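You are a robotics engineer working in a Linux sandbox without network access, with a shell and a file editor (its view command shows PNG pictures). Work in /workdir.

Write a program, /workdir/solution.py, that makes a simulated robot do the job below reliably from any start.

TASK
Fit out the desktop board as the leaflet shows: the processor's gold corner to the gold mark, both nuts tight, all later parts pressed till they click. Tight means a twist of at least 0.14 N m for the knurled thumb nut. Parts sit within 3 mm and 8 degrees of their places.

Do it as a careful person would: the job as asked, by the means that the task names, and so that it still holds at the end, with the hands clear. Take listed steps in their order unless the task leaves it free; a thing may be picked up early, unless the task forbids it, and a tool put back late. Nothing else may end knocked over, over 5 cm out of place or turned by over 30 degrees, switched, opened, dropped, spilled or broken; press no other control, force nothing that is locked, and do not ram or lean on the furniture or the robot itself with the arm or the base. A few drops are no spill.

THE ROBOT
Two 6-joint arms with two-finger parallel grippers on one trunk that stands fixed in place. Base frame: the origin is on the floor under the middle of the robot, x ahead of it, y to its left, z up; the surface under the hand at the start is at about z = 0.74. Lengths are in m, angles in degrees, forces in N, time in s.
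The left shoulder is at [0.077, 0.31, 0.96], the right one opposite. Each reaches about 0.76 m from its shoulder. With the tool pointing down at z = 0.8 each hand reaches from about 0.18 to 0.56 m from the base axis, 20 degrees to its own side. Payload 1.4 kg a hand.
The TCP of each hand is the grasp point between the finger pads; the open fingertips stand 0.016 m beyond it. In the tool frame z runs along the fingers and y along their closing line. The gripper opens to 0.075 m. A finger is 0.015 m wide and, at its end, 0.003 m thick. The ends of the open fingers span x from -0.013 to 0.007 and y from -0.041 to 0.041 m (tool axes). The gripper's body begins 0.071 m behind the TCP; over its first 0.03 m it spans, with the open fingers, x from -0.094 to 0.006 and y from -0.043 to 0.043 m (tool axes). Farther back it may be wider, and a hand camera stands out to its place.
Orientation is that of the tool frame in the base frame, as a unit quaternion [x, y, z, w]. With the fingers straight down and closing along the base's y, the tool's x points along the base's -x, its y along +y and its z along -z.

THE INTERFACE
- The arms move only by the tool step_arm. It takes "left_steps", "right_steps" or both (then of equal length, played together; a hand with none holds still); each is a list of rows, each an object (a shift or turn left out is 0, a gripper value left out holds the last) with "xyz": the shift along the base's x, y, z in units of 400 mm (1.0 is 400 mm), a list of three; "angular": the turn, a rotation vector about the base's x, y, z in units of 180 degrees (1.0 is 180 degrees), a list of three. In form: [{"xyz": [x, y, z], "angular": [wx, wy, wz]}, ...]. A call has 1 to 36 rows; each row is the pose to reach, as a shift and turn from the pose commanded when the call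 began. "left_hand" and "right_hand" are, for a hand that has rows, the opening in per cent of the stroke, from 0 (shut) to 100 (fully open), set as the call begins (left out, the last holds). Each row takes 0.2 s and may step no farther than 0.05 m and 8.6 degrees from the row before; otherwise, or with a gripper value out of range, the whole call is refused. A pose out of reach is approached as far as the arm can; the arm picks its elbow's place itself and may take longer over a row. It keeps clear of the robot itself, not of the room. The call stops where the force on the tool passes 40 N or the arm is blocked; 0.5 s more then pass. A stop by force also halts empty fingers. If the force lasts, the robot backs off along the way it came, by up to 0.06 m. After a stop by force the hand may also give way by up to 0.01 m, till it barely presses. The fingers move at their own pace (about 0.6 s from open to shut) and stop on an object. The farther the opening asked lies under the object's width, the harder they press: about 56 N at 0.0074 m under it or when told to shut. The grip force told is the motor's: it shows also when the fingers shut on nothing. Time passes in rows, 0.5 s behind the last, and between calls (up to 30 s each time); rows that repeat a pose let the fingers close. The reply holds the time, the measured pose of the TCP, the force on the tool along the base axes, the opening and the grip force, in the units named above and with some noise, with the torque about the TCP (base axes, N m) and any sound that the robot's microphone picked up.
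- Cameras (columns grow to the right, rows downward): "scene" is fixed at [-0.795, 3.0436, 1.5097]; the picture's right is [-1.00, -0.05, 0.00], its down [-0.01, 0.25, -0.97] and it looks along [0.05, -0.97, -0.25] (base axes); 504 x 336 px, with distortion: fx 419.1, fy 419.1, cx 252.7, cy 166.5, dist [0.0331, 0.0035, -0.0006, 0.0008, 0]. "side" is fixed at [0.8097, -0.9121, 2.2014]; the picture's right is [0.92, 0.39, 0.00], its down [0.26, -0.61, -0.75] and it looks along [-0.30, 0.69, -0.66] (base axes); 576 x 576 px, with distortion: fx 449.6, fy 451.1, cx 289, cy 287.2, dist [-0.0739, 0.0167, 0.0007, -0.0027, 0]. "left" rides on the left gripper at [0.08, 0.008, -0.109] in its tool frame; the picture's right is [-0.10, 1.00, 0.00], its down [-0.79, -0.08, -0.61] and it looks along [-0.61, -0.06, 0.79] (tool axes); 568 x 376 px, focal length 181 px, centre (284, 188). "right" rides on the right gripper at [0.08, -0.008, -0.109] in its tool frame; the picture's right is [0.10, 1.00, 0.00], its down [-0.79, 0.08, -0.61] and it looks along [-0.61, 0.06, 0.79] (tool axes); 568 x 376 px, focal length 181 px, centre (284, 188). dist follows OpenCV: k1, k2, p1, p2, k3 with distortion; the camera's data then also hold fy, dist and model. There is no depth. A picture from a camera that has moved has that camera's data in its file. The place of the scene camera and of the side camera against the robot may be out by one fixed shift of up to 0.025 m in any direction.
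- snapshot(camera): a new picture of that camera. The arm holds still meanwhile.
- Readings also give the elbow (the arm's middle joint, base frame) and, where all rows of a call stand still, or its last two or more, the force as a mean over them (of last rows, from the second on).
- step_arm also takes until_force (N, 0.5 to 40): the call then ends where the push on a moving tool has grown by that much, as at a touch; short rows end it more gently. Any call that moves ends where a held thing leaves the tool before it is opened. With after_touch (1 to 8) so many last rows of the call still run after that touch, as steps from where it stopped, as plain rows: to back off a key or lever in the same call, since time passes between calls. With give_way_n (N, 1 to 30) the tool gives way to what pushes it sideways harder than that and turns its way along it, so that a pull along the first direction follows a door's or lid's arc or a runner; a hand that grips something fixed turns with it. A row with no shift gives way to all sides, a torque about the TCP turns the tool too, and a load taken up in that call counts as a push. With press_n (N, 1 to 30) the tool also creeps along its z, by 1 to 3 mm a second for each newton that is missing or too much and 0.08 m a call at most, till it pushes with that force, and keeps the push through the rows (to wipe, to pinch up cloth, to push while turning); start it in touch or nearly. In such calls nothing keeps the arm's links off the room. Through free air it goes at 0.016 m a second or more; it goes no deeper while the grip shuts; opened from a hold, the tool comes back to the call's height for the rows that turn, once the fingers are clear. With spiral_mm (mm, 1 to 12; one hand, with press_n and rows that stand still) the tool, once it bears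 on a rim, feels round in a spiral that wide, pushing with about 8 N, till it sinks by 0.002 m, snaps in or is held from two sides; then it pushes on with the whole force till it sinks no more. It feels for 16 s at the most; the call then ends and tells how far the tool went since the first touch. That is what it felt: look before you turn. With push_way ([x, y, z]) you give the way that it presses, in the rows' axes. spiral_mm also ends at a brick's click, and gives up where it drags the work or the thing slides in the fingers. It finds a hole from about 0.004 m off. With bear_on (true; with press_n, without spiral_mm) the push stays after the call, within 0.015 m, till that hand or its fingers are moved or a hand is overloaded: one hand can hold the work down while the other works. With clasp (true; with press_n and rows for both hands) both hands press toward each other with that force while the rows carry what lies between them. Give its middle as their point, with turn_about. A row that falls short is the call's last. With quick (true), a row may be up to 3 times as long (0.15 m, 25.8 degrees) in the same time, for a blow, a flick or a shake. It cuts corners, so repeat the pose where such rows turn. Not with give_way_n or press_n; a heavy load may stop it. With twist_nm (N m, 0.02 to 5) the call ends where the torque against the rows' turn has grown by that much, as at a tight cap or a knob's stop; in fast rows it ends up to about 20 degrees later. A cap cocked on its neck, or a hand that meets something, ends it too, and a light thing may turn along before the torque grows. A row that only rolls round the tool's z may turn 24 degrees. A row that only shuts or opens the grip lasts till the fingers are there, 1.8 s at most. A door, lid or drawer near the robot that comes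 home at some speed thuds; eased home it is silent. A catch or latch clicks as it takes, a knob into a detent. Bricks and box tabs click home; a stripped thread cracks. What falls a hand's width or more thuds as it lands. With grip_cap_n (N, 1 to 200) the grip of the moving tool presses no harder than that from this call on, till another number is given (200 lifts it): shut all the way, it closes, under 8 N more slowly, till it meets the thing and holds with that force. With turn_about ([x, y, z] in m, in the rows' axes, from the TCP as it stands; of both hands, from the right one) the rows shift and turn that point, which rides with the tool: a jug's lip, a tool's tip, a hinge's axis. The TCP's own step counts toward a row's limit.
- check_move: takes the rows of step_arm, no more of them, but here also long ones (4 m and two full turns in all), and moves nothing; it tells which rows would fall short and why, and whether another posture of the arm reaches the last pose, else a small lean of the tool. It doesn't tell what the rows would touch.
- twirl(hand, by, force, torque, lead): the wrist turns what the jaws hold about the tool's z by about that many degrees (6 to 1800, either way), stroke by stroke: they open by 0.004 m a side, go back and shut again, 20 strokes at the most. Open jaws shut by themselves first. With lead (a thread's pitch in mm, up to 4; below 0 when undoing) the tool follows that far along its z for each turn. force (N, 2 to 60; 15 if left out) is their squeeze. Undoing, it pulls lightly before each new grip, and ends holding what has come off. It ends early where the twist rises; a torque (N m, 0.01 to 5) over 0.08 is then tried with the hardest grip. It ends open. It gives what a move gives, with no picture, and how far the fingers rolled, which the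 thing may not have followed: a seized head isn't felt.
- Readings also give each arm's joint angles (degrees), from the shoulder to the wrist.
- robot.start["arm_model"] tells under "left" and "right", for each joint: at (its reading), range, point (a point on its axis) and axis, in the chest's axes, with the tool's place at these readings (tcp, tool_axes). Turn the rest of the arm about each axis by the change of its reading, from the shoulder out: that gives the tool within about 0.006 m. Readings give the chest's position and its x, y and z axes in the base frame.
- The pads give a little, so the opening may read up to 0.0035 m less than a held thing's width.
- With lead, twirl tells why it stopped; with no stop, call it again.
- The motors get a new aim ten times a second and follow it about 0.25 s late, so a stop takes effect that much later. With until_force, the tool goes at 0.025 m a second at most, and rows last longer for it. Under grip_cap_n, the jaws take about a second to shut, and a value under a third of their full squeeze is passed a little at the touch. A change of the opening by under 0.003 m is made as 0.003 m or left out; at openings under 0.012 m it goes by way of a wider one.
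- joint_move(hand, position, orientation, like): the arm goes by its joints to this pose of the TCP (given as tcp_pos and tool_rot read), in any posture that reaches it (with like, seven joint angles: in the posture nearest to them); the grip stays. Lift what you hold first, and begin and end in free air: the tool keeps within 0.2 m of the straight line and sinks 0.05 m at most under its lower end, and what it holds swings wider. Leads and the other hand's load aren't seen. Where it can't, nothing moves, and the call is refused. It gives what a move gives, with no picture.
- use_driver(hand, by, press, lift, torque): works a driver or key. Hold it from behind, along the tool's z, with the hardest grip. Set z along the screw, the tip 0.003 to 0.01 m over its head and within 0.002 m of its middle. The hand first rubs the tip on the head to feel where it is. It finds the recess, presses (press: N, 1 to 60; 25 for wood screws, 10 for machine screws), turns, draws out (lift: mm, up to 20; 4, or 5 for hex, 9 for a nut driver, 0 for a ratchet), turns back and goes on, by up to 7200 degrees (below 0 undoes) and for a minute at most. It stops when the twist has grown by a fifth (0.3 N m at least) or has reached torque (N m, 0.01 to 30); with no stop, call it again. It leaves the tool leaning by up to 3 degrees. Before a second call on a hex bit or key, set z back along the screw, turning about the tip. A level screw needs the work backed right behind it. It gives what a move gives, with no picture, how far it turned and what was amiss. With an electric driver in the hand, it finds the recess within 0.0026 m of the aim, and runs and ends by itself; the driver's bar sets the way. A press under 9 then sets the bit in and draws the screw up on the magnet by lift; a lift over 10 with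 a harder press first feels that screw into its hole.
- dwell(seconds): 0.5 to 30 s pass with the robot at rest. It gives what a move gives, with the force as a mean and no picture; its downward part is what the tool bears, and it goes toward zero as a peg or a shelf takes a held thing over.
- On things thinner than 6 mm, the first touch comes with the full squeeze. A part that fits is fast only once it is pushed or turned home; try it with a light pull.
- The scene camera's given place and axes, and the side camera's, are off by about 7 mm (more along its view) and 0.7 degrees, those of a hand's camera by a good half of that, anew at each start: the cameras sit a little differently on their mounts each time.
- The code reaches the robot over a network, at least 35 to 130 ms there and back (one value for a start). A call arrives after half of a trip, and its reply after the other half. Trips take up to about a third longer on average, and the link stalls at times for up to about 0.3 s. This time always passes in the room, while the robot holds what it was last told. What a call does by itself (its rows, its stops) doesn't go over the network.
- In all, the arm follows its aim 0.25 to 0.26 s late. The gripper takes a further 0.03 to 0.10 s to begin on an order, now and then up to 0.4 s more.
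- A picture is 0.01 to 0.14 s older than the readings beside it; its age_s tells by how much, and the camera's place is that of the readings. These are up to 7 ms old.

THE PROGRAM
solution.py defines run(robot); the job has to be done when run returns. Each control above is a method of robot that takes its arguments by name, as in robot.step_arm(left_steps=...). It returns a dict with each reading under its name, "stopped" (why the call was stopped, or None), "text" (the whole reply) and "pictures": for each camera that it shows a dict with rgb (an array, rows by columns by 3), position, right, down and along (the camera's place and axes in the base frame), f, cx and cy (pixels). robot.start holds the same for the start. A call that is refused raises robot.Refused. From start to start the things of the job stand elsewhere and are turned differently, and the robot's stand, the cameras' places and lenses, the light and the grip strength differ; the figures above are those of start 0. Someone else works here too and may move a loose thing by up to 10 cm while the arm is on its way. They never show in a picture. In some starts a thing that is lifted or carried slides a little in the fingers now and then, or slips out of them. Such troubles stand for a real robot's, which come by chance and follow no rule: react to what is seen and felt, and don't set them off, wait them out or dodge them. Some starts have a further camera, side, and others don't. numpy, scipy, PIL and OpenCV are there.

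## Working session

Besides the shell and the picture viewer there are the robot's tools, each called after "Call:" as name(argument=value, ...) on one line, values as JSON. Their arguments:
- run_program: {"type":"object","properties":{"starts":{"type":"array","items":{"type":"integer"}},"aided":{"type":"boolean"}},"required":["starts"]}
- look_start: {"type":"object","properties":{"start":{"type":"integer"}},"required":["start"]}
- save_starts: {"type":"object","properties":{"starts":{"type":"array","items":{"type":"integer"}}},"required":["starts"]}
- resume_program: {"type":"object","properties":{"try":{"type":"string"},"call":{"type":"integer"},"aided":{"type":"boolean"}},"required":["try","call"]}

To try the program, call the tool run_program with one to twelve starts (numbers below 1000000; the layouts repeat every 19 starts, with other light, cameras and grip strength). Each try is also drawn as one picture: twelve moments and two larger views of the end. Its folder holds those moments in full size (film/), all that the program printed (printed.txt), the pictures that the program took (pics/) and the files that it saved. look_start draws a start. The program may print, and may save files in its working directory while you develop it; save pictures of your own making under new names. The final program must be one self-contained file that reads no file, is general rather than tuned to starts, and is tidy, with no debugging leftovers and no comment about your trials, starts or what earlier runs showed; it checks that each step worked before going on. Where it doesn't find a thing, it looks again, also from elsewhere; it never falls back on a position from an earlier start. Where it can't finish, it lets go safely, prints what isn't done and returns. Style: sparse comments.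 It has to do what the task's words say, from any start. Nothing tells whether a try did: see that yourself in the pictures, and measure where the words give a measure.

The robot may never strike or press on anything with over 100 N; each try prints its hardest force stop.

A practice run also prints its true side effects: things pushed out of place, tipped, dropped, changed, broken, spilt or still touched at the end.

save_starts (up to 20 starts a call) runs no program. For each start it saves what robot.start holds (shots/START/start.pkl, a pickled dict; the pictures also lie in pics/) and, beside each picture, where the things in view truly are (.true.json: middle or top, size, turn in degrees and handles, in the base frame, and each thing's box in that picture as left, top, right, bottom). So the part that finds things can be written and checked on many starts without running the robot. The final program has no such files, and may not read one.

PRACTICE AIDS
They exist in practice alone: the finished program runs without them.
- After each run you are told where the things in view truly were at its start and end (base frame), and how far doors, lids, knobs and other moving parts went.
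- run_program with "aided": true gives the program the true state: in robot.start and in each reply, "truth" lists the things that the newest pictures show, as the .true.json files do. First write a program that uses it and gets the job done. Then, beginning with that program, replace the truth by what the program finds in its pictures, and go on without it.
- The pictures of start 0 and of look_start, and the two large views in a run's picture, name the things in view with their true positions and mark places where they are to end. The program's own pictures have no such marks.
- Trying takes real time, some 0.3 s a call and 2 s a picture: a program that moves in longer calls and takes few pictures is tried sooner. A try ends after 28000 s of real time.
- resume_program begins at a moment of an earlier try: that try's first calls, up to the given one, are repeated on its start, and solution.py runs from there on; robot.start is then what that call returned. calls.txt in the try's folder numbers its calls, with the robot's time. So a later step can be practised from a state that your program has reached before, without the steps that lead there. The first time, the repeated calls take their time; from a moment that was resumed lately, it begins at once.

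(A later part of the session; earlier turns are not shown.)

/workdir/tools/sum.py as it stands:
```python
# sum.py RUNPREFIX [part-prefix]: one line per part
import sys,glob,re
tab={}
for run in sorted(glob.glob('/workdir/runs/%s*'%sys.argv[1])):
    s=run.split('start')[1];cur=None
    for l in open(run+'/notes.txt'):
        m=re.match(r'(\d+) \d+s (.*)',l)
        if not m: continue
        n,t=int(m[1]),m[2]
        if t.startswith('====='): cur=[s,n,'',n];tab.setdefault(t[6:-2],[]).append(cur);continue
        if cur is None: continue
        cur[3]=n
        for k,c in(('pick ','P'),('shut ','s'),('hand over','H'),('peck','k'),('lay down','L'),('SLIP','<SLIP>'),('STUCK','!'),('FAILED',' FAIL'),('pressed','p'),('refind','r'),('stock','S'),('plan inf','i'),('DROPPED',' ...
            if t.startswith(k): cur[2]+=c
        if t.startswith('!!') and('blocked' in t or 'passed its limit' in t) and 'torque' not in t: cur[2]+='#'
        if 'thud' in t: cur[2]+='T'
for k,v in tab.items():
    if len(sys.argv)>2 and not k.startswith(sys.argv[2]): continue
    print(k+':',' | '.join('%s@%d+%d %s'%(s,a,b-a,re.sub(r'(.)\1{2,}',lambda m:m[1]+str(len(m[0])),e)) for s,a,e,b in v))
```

```bash
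cd /workdir && ls && wc -l src/*.py && python3 tools/sum.py 049 | cut -c1-600
```

```text
__pycache__
b.sh
boards.pkl
caldata.pkl
data
dev
e1.py
e10.py
e2.py
e3.py
e4.py
e5.py
e6.py
e7.py
e8.py
e9.py
final.py
kin8.pkl
look.py
mk.sh
n.sh
o1.txt
o2.txt
o3.txt
pics
poses8.pkl
pv.py
runs
sfm.py
sfm8.pkl
shots
show.py
solution.py
src
start0
t100.py
t101.py
t102.py
t103.py
t104.py
t105.py
t106.py
t107.py
t108.py
t109.py
t110.py
t111.py
t112.py
t113.py
t114.py
t115.py
t116.py
t117.py
t118.py
t119.py
t120.py
t121.py
t122.py
t123.py
t124.py
t125.py
t126.py
t127.py
t128.py
t129.py
t130.py
t131.py
t132.py
t140.py
t141.py
t142.py
t143.py
t144.py
t145.py
t146.py
t147.py
t148.py
t150.py
t151.py
t152.py
t153.py
t154.py
t155.py
t156.py
t46.py
t50.py
t51.py
t52.py
t53.py
t54.py
t55.py
t56.py
t57.py
t58.py
t59.py
t60.py
t61.py
t62.py
t65.py
t66.py
t67.py
t68.py
t69.py
t70.py
t71.py
t72.py
t73.py
t74.py
t75.py
t76.py
t77.py
t78.py
t79.py
t80.py
t81.py
t82.py
t83.py
t84.py
t85.py
t86.py
t87.py
t88.py
t89.py
t90.py
t91.py
t92.py
t93.py
t94.py
t95.py
t96.py
t97.py
t98.py
t99.py
tab.py
tools
v
vw.py
x10.py
x11.py
x12.py
x13.py
x14.py
x15.py
x16.py
x5.py
x6.py
x7.py
x8.py
x9.py
xlib.py
   161 src/a_geom.py
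   131 src/b_render.py
   192 src/c_models.py
   162 src/d_track.py
   161 src/e_calib.py
   105 src/f_arm.py
    96 src/g_terrain.py
   210 src/h_find.py
   115 src/h_seek.py
   106 src/i_kinds.py
   185 src/j_scene.py
   117 src/k_grasp.py
   263 src/l_plan.py
   266 src/m_hand.py
   350 src/n_look.py
   320 src/o_pick.py
   226 src/p_seat.py
   155 src/q_job.py
   126 src/z_dev.py
  3447 total
processor: 133@45+32 Psk | 134@47+266 Ps<SLIP>r4S4rS4r!r4S3rrS4r! FAIL | 136@69+28 Psk | 138@47+24 Psk | 141@45+28 Psk | 142@50+21 Psk | 145@47+40 Psk | 146@48+29 Psk | 147@45+21 Psk | 149@46+25 Psk | 150@48+26 Psk | 151@47+25 Psk
socket frame: 133@77+28 Psk | 134@313+38 Psk | 136@97+37 Psk | 138@71+28 Psk | 141@73+40 Psk | 142@71+35 Psk | 145@87+29 Psk | 146@77+43 Psk | 147@66+28 Psk | 149@71+33 Psk | 150@74+28 Psk | 151@72+46 Psk
cooler: 133@105+33 Psk | 134@351+32 Psk | 136@134+30 Psk | 138@99+33 Psk | 141@113+33 Psk | 142@106+27 Psk | 145@116+36 Psk | 146@120+39 Psk | 147@94+30 Psk | 149@104+35 Psk | 150@102+31 Psk | 151@118+46 Psk
thumb nut: 133@138+105 Psk | 133@243+334 iDriDriDriDriDriDriDriDrP!r4S4rSSiDrPsHsHsHsHs!LPsk FAIL | 134@383+135 Psk | 134@518+119 Psk | 134@637+27  | 136@164+115 Psk | 136@279+109 Psk | 136@388+15  | 138@132+126 Psk | 138@258+104 Psk | 138@362+15  | 141@146+126 PrPsHsk | 141@272+108 Psk | 141@380+15  | 142@133+104 Psk | 142@237+106 Psk | 142@343+15  | 145@152+108 Psk | 145@260+111 Psk | 145@371+15  | 146@159+129 Psk | 146@288+109 Psk | 146@397+15  | 147@124+86 Psk | 147@210+115 Psk | 147@325+15  | 149@139+103 Psk | 149@242+113 Psk | 149@355+15  | 150@133+89 Psk | 150@222+115 Psk | 150@337+15  
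fan: 133@577+27 Psk | 134@664+39 iDrPsk | 136@403+36 Psk | 138@377+30 Psk | 141@395+37 Psk | 142@358+67 iDrPsLPsk | 145@386+36 Psk | 146@412+46 Psk#nk | 147@340+31 Psk | 149@370+33 Psk | 150@352+36 Psk | 151@412+50 Psk
square heat sink: 133@604+105 PsLPsk##nk##np | 134@703+38 Psk | 136@439+52 PsHsHsk# | 138@407+34 Psk | 141@432+37 Psk# | 142@425+28 Psk | 145@422+34 Psk | 146@458+231 PsLPsk#nk##nLPsk##nk#np | 147@371+124 P3sHsLPPsLPsk | 149@403+62 Psk##np | 150@388+59 Psk##np | 151@462+46 PsLPsk
long heat sink: 133@709+41 PsHsk | 133@750+34 PsHsk | 134@741+91 ggPPsHsLPsknk | 134@832+59 PsHskk## | 136@491+47 rPsHsk | 136@538+40 PsHsk | 138@441+45 PsHsk | 138@486+42 PsHsk# | 141@469+55 Psk | 141@524+41 PsHsk | 142@453+66 PsHsknk | 142@519+45 PsHsk | 145@456+50 PsHsk | 145@506+51 PsHsk | 146@689+49 PsHsk | 146@738+40 PsHsk | 147@495+73 PsHsk4 | 147@568+69 iDrP#PPsHsk | 149@465+43 Psk | 149@508+75 PsHskk# | 150@447+84 P##PsLPsk | 150@531+280 iDriDriDriDriDriDrP3!r4S3rrSSP9!r4S FAIL | 151@508+51 PsHsk | 151@559+280 PsHsLiDriDriDriDriDriDriDriD!r4SSi!iDr4SSrSSiD FAIL
clock cell: 133@784+50 P3s | 134@891+73 PsPsHsHsHsk | 136@578+39 Psk | 138@528+98 PsHsHsHsk##np | 141@565+44 PsPsk | 142@564+30 Psk | 145@557+52 PsPsk | 146@778+157 PsPsPsPsPsPsPsHsHsk##np | 147@637+33 Ps | 149@583+44 Psk | 150@811+129 PskHsHs!LPsk | 151@839+280 iPsLP3sHsHsHsHsHHs!LPsHsk##n#4p#5pPsk#n# FAIL
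stick drive: 133@834+44 Psk#p | 134@964+244 Pskk#4p#4piPiPPs#HsHskp | 136@617+38 Pskp | 138@626+45 Pskp | 141@609+43 Pskp | 142@594+43 Pskp | 145@609+45 Pskp | 146@935+46 Pskp | 147@670+43 Pskp | 149@627+48 Psk#p | 150@940+49 Pskp | 151@1119+47 gPsk#p
drive heat sink: 133@878+30 Psk | 134@1208+32 gPsk# | 136@655+38 Psk | 138@671+65 Psk##np | 141@652+44 Psk | 142@637+40 Psk | 145@654+43 Psk | 146@981+51 Psk# | 147@713+34 Psk# | 149@675+75 Psk##nk# | 150@989+74 Ps<SLIP>rPsHsHsk | 151@1166+39 Psk
memory stick: 133@908+33 Psk | 133@941+29 Psk | 134@1240+36 Psk# | 136@693+35 Psk | 136@728+68 Psk#np | 138@736+25 Psk | 138@761+31 Psk | 141@696+34 Psk | 141@730+30 Psk | 142@677+29 Psk | 142@706+86 Psk#n#3p##p | 145@697+36 Psk | 145@733+30 Ps | 146@1032+24 Ps | 146@1056+258 Psk#n#3p#3pPsiPiPs<SLIP>r4SSPsHsk#4p#3p FAIL | 147@747+37 Psk | 147@784+29 Ps | 149@750+29 Psk | 149@779+32 Psk | 150@1063+25 gPsk | 150@1088+37 Psk | 151@1205+30 Psk | 151@1235+215 P3sP3sPsPP!rPsPsTgr4S3rrS4r!r4 TIME
security module: 133@970+59 PsHsHsk | 136@796+33 Psk | 138@792+149 PsHskk##nkk##nk##n##p | 141@760+72 iDriPsLPsHsk | 142@792+64 PPsHsk# | 145@763+84 P3sHsHsk# | 146@1314+150 PsHsLiDriDriDriDriDrPsHsHs TIME | 147@813+68 PsHskk | 149@811+46 PsHsk# | 150@1125+68 PsHskk#
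buzzer: 133@1029+115 PsLPsk4 | 136@829+82 PsHHs!LPsk | 138@941+85 PsLPskk##np | 141@832+58 PsLPsk | 142@856+132 PsLPs!LPskk##nk | 145@847+83 PsLPs!LPs!LPs!L FAIL | 147@881+89 PsLPsk##nk | 149@857+280 PsLPsk<SLIP>r3iDiDiDiDiDiDiDiDiD!r4S3rrS4iDiDiDiDiDiDiD FAIL | 150@1193+59 Psk#
start button: 133@1144+50 PsHsHsk | 136@911+152 PPsHsk##n#4p#4pPs | 138@1026+45 PsHsk | 141@890+40 PsHsk | 142@988+41 PsHsk | 145@930+132 PsHsLiDriDriDrPsHsHsk## | 147@970+53 PsHsk# | 149@1137+93 iPiPsiPsLPsHsk# | 150@1252+107 iDrrgrgrS4 TIME
wireless module: 133@1194+37 PsHs | 136@1063+43 PsHs | 138@1071+38 PsHs | 141@930+47 PsHsk# | 142@1029+48 PsHs | 145@1062+47 PsHs | 147@1023+39 PsHs | 149@1230+175 PsHsk##nk##nk4 TIME
network card: 133@1231+57 PsHsk#p | 136@1106+55 PsHskp | 138@1109+58 PsHsk#p | 141@977+55 PsHsk | 142@1077+47 PsHsk | 145@1109+54 PsHskp | 147@1062+51 PsHsk
video card: 136@1161+53 PsHsk#p | 138@1167+64 PsHsk#p | 141@1032+65 PsHsk#p | 142@1124+83 PsHHsk#p | 145@1163+70 PsHsHsk#p | 147@1113+241 Ps<SLIP>rPsHsHskkriDriDriDriDriDriDriDriDriD TIME
```

```bash
cd /workdir && cat src/q_job.py
```

```text
# ---------------------------------------------------------------- the job

PATIENCE = 1400


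class Job(Fitter):
    def fetch(self, part):
        """Picks a part up. Tells the hand that holds it."""
        for hand in self.hands.values():
            if hand.part is part:
                return hand
        if any(hand.part for hand in self.hands.values()):
            raise Stuck('a hand is not free')
        part.fetches += 1
        for _ in range(9):
            self.locate(part)
            place = part.middle
            hand = None if self.make_room(part) else self.pick(part, self.planner(part))
            if hand:
                part.fetches = 0
                return hand
        part.decoys.append(place)
        part.lose(place)
        raise Stuck('the %s could not be picked up' % part.kind.name)

    def make_room(self, part):
        """Lays the video card down elsewhere if it stands before a part that is hard to get at. Tells whether it did."""
        card = self.scene.parts[-1]
        if card.state != 'home' or part.state != 'loose' or card.T is None:
            return False
        hard = part.fetches > 1 or part.misses > 1 or sum(part.drags) > 1 or beyond_reach(part.middle) > 0.035
        if not hard or norm(card.middle - part.middle) > 0.17 or part.middle[0] < card.middle[0] - 0.02:
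            return False
        self.lay_down(self.arrange(card)[0])
        return True

    def arrange(self, part):
        """Fetches the part and passes it on till a hand can seat it. Tells that hand, the seat that it can reach, and the terrain."""
        hand, misses = self.fetch(part), 0
        planner = self.planner(part)
        for _ in range(7):
            self.in_hand(hand, [hand.look()], self.scene.around())
            cost, seat = self.seating(hand, planner.terrain, self.scene.board)
            step = planner.best({hand.side: (hand.grasp, np.zeros(1), cost)})
            note('next', cost, step.cost, step.taker is not None, step.rest is not None)
            if step.side is None or misses > 2:
                break
            if step.rest is not None:
                self.set_down(hand, step.rest, planner.terrain)
                hand = self.fetch(part)
                planner = self.planner(part)
            elif step.taker is None:
                return hand, seat, planner.terrain
            elif self.hand_over(hand, step, planner.terrain):
                hand = hand.other
            else:
                planner.grasps.shun(step.taker.G[0])
                planner, misses = self.planner(part), misses + 1
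        raise Stuck('there is no way to get the %s to its place' % part.kind.name)

    def insert(self, part):
        """Brings a part into its seat and lets go of it."""
        part.layings = 0
        for offsets in np.split(SEARCH, 3):
            hand, seat, terrain = self.arrange(part)
            if self.seat(hand, seat, terrain, offsets):
                if not part.fast and self.sits(part, hand.look()):
                    part.fast = not part.kind.clicks and not part.kind.stop
                return
        self.grasps(part.kind).shun(hand.grasp.G[0])
        raise Stuck('the %s does not go into its place' % part.kind.name)

    def waits(self, part):
        """Whether a nut is run down and has to wait for the other one, so that the cooler stays level."""
        fellows = [p for p in self.scene.parts if p.kind is part.kind and p.state != 'seated']
        return part.state == 'seated' and part.turns > LOOSE_TURNS and bool(fellows)

    def fasten(self, part):
        if part.kind.stop:
            alone = any(p.kind is part.kind and p.state != 'seated' for p in self.scene.parts)
            return self.screw(part, LOOSE_TURNS if alone else MOST_TURNS)
        for _ in range(2):
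            hand = self.press_home(part)
            if part.fast or not self.sits(part, hand.look()):
                return
        part.state = 'astray'

    def free_hands(self):
        for hand in list(self.hands.values()) * 2:
            try:
                if hand.part is not None:
                    self.lay_down(hand)
            except Slipped:
                self.mislay(hand)
            except Exception as trouble:
                note('STUCK', trouble if isinstance(trouble, Stuck) else traceback.format_exc()[-700:])
                print('The %s hand cannot let go: %s' % (hand.side, trouble))

    def mislay(self, hand):
        """Gives up a part that has left the fingers."""
        part, place = hand.part, apply(hand.load, hand.part.model.middle)
        note('SLIP', part.kind.name, hand.load)
        hand.part = None
        part.lose(np.r_[place[:2], TABLE_Z + 0.01])
        hand.glide(shifted(hand.tool, 0.02 * Z))

    def fit_part(self, part):
        """Some tries to bring a part into its seat and make it fast."""
        for _ in range(3):
            if part.fast or self.waits(part) or part.spent > PATIENCE:
                return
            began = self.hands['left'].reply['t']
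            try:
                if part.state != 'seated':
                    self.insert(part)
                if part.state == 'seated' and not part.fast:
                    self.fasten(part)
            except Slipped as slip:
                self.mislay(slip.hand)
            except Exception as trouble:
                note('STUCK', trouble if isinstance(trouble, Stuck) else traceback.format_exc()[-700:])
                print('Trouble with the %s: %s' % (part.kind.name, trouble))
                self.free_hands()
            part.spent += self.hands['left'].reply['t'] - began

    def work(self):
        self.survey()
        for step in self.steps:
            parts = [part for part in self.scene.parts if part.kind in step]
            for part in parts * 3:
                self.fit_part(part)
            if not all(part.fast for part in parts):
                raise Stuck('a step of the leaflet could not be finished')

    def withdraw(self):
        """Lets go of everything and takes the hands out of the way."""
        for hand in self.hands.values():
            try:
                self.free_hands()
                hand.park(self.scene.terrain() if self.scene else Terrain([], 0.83))
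            except Exception as trouble:
                print('The %s hand stays where it is: %s' % (hand.side, trouble))


def run(robot):
    job = Job(robot)
    try:
        job.work()
    except Exception as trouble:
        print('Stopped:', trouble)
    job.withdraw()
    undone = [part.kind.name for part in job.scene.parts if not part.fast] if job.scene else ['everything']
    print('Not done: ' + ', '.join(undone) if undone else 'The board is fitted out.')
```

```bash
cd /workdir && cat src/p_seat.py
```

```text
# ---------------------------------------------------------------- seating

SEARCH = MM * np.array([(0, 0, 0)] * 2 + [(r * np.cos(a), r * np.sin(a), 0) for r, a in zip(
    0.6 * np.sqrt(np.arange(2, 24)), np.arange(22) * 137.5 * DEG)])
NUT_OPENING, PITCH, STROKE_STEP, LOOSE_TURNS, MOST_TURNS = 0.032, 0.0008, 6.9 * DEG, 5.9, 12


class Fitter(Handler):
    """Sets parts into their seats, presses them home and turns the nuts."""

    def line_up(self, hand, entry, terrain, board):
        """Brings the part just over its entry, so that the shoulder alone will lower it in. Tells the board's pose if it could."""
        def miss():
            point = apply(board, entry[:3, 3])
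            swing, gap = jacobian(hand.side, hand.q, point)[:3, 1], hand.load[:3, 3] - point
            turn = difference(hand.load, board @ entry)[3:]
            askew = max(abs(turn[2]) * hand.part.kind.foot - 0.0006, 0) + 0.012 * max(norm(turn[:2]) - 2 * DEG, 0)
            note('line up', (gap - swing * gap[2] / swing[2])[:2], gap[2], askew)
            return norm(gap - swing * gap[2] / swing[2]) + max(-gap[2], 0) + max(gap[2] - 0.008, 0) + askew

        for tries in range(10):
            goal = board @ entry @ inv(hand.grasp.G[0])
            if self.cal.reach(hand.side, goal)[1] < -DEG:
                return None
            q = self.cal.readings(hand.side, goal)
            q[1] += 0.004 / jacobian(hand.side, q, apply(board, entry[:3, 3]))[2, 1]
            hand.run_in(self.cal.tool(hand.side, q), terrain)
            if miss() < 0.0011 + 0.0001 * tries:
                board = self.sight_seat(hand)[0]
                if miss() < 0.0007 + 0.0001 * tries:
                    break
        return board if miss() < 0.005 else None

    def seating(self, hand, terrain, board, near=None):
        """The cost of bringing the held part home in its present grasp, if need be but for a last press, and the best seat."""
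        seats = hand.part.seat @ np.vstack([hand.part.kind.seatings, hand.part.kind.cants])
        extra = 0 if near is None else np.where(abs(seats - near).max((1, 2)) < 0.22, 0, np.inf)
        for short in (0, 0.002):
            cost, k = rate_seats(self.cal, hand.side, hand.grasp, shifted(board @ seats, short * Z), terrain, extra)
            if np.isfinite(cost[0]):
                break
        return cost + 1500 * short, seats[k[0]]

    def present(self, hand, entry, terrain):
        """Holds the part over its entry, where both cameras make it out. Tells the board's pose."""
        self.go(hand, shifted(self.scene.board @ entry, 0.02 * Z) @ inv(hand.grasp.G[0]), terrain)
        places, scores = [], []
        for tries in range(4):
            if tries < 3:
                self.watch(hand, shifted(hand.tool, -0.018 * Z), terrain, places)
            else:
                hand.other.travel(places[np.argmax(scores)], terrain)
            board, fit = self.sight_seat(hand, True)
            places.append(hand.other.tool)
            scores.append(fit.look + fit.share / 2)
            if not self.watching or scores[-1] > 0.72 - 0.05 * tries or tries == 2 and np.argmax(scores) == 2:
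                break
        if scores[-1] < 0.5:
            raise Stuck('the %s cannot be made out in the fingers' % hand.part.kind.name)
        return board

    def gone_in(self, hand, seat, depth, terrain, felt=None):
        """Looks whether the held part is inside its seat, or over it with the fingers resting on something: 1 if so, a half if it may be."""
        kind, seen = hand.part.kind, self.sight_seat(hand)[0]
        miss, shift = difference(hand.load, seen @ seat), self.scene.board @ inv(seen)
        height, aside = miss[2] if felt is None else (felt + 2 * miss[2]) / 3, norm(miss[:2])
        room = terrain.clearance(shift @ hand.tool, opened(FINGER_BALLS, hand.opening))
        note('peck' if felt is not None else 'no click', felt, miss, room, err(hand.part, shift @ hand.load))
        if room < 0.0012 and aside < 0.0012 and height < depth + (0.004 if kind.broad else -0.001):
            return 1
        if felt is None:
            hand.part.presses += 1
            return int(height < depth + min(0.0006 * hand.part.presses - 0.0026, 0.0005) and aside < 0.0025)
        if height < max((depth + kind.stop) / 2 + 0.0005, 0.0036 * kind.clicks) and aside < 0.0025 + kind.clicks * (0.0017 + 0.003 * kind.broad):
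            return 1
        return 0.5 * (height < depth - 0.001 and aside < 0.0015)

    def seat(self, hand, seat, terrain, offsets):
        """Tries to set the held part into a seat, which is given in the board's frame. Tells whether it went in and was let go."""
        part, kind = hand.part, hand.part.kind
        first = hand.grasp.G[0].copy()
        board = self.present(hand, shifted(seat, kind.entry * Z), terrain)
        for offset in offsets:
            distance, angle = kind.apart(hand.grasp.G[0], first)
            if distance > 0.002 or angle > 3 * DEG:
                cost, seat = self.seating(hand, terrain, board, seat)
                if angle > 10 * DEG or np.isinf(cost[0]):
                    break
            level = seat[2, 3] < part.seat[2, 3] + 1e-6
            depth = kind.entry if level else JUST_INSIDE
            firm = level and kind.clicks and norm((apply(inv(hand.grasp.G[0]), ANCHOR))[:2]) < 0.035
            board = self.line_up(hand, shifted(seat, depth * Z + offset), terrain, board)
            if board is None:
                break
            point, clicks = apply(board, seat[:3, 3]), hand.clicks
            touch = hand.sink(hand.load[2, 3] - point[2] - depth + 0.001, point)
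            home = self.cal.readings(hand.side, shifted(self.cal.tool(hand.side, touch), (kind.stop + 0.001 - depth) * Z))
            hand.push(point, (3, touch), (7.5, home))
            inside = hand.clicks > clicks or self.gone_in(hand, seat, depth, terrain, hand.load[2, 3] - point[2] + 0.0026)
            if inside and firm:
                hand.press((15, 22, 29), point, home, clicks)
            hand.relax(point)
            if inside == 1 and firm and hand.clicks == clicks:
                inside = self.gone_in(hand, seat, depth, terrain)
            if inside == 1 or hand.clicks > clicks:
                self.release(hand, shifted(self.scene.board @ part.seat, kind.stop * Z), terrain, 'seated')
                part.fast, part.turns = hand.clicks > clicks, 0
                return True
            hand.glide(shifted(hand.tool, (point[2] + depth + 0.01 - hand.load[2, 3]) * Z))
        hand.glide(shifted(hand.tool, 0.02 * Z))
        return False

    def sits(self, part, view):
        """Looks whether a part that was let go sits in its seat, or so that a press can bring it home."""
        scene, kind, views = self.scene, part.kind, [view]
        high, askew = (kind.entry, 8 * DEG) if kind.clicks else (min(kind.entry / 2, 0.003), 3.5 * DEG)
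        while True:
            view, hand = views[-1], self.hands[views[-1].side]
            self.board_in(hand, view)
            board = hand.board
            shift = board @ inv(scene.board)
            T, around = shift @ part.T, [(model, shift @ T) for model, T in scene.around([part])]
            doubts, both = [lying_doubt(part, T, *doubt) for doubt in ((0.7, 1.5, 2, 2), (4, 3, 8, 8))], [view] + self.side_views(hand, board)
            fit = seek(kind, T, *doubts, both, lambda v: v.hand + around)
            miss = fit.T[:3, 3] - T[:3, 3]
            for view in both: note('sits', '%.2f/%.2f/%.1f' % (fit.look, fit.share, fit.seen) + '!' * fit.surprise, difference(fit.T, T), err(part, inv(shift) @ fit.T), view=view, show=[(part.model, fit.T)])
            if fit.sure and norm(miss[:2]) < (0.005 if kind.broad and kind.clicks else 0.002) and miss[2] < high and kind.apart(fit.T, T)[1] < askew:
                return True
            more = self.close_up(part, views) if len(views) < 3 else []
            if not more:
                break
            views += more
        part.T, part.state = inv(shift) @ fit.T if fit.sure else part.T, 'astray'
        return False

    def press_home(self, part):
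        """Presses on a part with the shut fingers till it clicks. Tells the hand that did."""
        terrain, found = self.scene.terrain(), []
        top = part.T[:3, 3].copy()
        top[2] = terrain.height(top, 2)
        yaw, tilt, roll = [g.ravel() * DEG for g in np.meshgrid(np.arange(-30, 31, 15), np.arange(-20, 56, 5), np.arange(-90, 91, 30))]
        for hand in self.hands.values():
            R = pointing(np.arctan2(*(top - shoulder(hand.side))[1::-1]) + yaw, tilt, roll)
            T = pose(R, top - R @ TIP + np.outer(abs(R[:, 2, :2]) @ (0.00625, 0.0027), Z))
            room = np.minimum(*[self.cal.reach(hand.side, shifted(T, rise * Z))[1] for rise in (0, 0.02)])
            free = terrain.clearance(shifted(T, 0.005 * Z), hand_balls(0)[12:])
            cost = np.where((room > DEG) & (free > 0.003), 2 * lack(room, 12 * DEG) + 2 * lack(free, 0.008), np.inf)
            cost += abs(tilt) + 0.3 * abs(roll) + abs(yaw * tilt) + 2 * norm(top - shoulder(hand.side))
            cost += sum(R[:, :, 2] @ way > 0.96 for way in part.pressed)
            found.append((cost.min(), hand, T[cost.argmin()]))
        cost, hand, T = min(found, key=lambda f: f[0])
        if not np.isfinite(cost):
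            raise Stuck('the %s is out of reach for a press' % part.kind.name)
        part.pressed.append(T[:3, 2])
        self.go(hand, shifted(T, 0.02 * Z), terrain, 0)
        self.look(hand)
        T, clicks = hand.board @ inv(self.scene.board) @ T, hand.clicks
        for tries in range(4):
            hand.run_in(shifted(T, 0.004 * Z), terrain)
            if norm(hand.tool[:2, 3] - T[:2, 3]) < 0.0015:
                break
        point = apply(T, TIP)
        home = hand.sink(hand.tool[2, 3] - T[2, 3], point)
        hand.push(point, (5, home))
        hand.press((15, 23, 30, 36, 41), point, home, clicks)
        hand.relax(point)
        hand.glide(shifted(hand.tool, 0.02 * Z))
        part.fast = hand.clicks > clicks
        note('pressed', hand.side, T, part.fast)
        return hand

    def strokes(self, part, home):
        """The hand that can turn a nut the farthest at one go, and its poses in the nut's frame from first to last."""
        terrain, found = self.scene.terrain([part]), []
        for hand, depth, tilt in itertools.product(self.hands.values(), (0.012, 0.009, 0.006), np.arange(-20, 51, 5) * DEG):
            radial = np.arctan2(*(home[:3, 3] - shoulder(hand.side))[1::-1])
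            R = pointing(radial + np.arange(22, -23, -1) * STROKE_STEP, tilt)
            T = pose(R, home[:3, 3] + (part.model.high[2] - depth) * Z - R @ ANCHOR)
            room = np.minimum(*[self.cal.reach(hand.side, shifted(T, rise * Z))[1] for rise in (0, 0.03)])
            free = terrain.clearance(T, hand_balls(NUT_OPENING))
            ease = np.minimum(room / (20 * DEG), free / 0.008)
            for count in (7, 11, 15, 19):
                least = np.lib.stride_tricks.sliding_window_view(ease, count).min(1)
                if least.max() > 0.2:
                    worth = np.log(count) - 2 * lack(least.max(), 1) + 60 * depth - 0.4 * abs(tilt)
                    found.append((worth, hand, inv(home) @ T[least.argmax():][:count]))
        if not found:
            raise Stuck('the nut is out of reach')
        return max(found, key=lambda f: f[0])[1:]

    def screw(self, part, most):
        """Turns a nut stroke by stroke, till it has made so many turns or is tight."""
        home = self.scene.board @ part.seat
        hand, stroke = self.strokes(part, home)
        terrain, stops = self.scene.terrain(), 0
        height = lambda: max(part.kind.stop - PITCH * part.turns, 0)
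        note('strokes', hand.side, len(stroke), home @ stroke[0])
        self.go(hand, shifted(home @ stroke[0], (height() + 0.03) * Z), terrain, NUT_OPENING)
        self.look(hand)
        place = pose(home[:3, :3], apply(hand.board, part.seat[:3, 3]))
        hand.run_in(shifted(place @ stroke[0], height() * Z), terrain, -Z, 0.02)
        while True:
            path = [self.cal.readings(hand.side, T) for T in shifted(place @ stroke, height() * Z)]
            gap = hand.tool[:3, 3] - self.cal.tool(hand.side, path[0])[:3, 3]
            if not hand.shut() or hand.opening < 0.012:
                part.state = 'astray'
                break
            start = hand.tool
            aims = [aim + hand.bearing(3, place[:3, 3], q) - hand.aim_for(q) for aim, q in zip(hand.ahead(path), path[1:])]
            reply = hand.drive(aims, twist_nm=0.2 + 0.08 * stops)
            turned = -difference(hand.tool, start)[5]
            part.turns += turned / (2 * np.pi)
            note('stroke', gap, hand.opening, turned / DEG, reply[hand.side + '_ft_torque'][2] * 100, part.turns)
            stops = stops + 1 if 'torque' in (reply['stopped'] or '') else 0
            part.fast = stops >= (2 if part.turns > LOOSE_TURNS - 0.3 else 4)
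            if part.fast or part.turns > most:
                break
            back = path[:max(int(turned / STROKE_STEP), 1)][::-1]
            hand.drive([hand.aim_for(hand.q)] * 3 + hand.ahead([hand.q] + back), opening=NUT_OPENING)
        hand.drive([hand.aim_for(hand.q)] * 3, opening=NUT_OPENING)
        hand.glide(shifted(hand.tool, 0.035 * Z))
        part.T = shifted(home, height() * Z)
        if part.turns > MOST_TURNS:
            part.state = 'astray'
```

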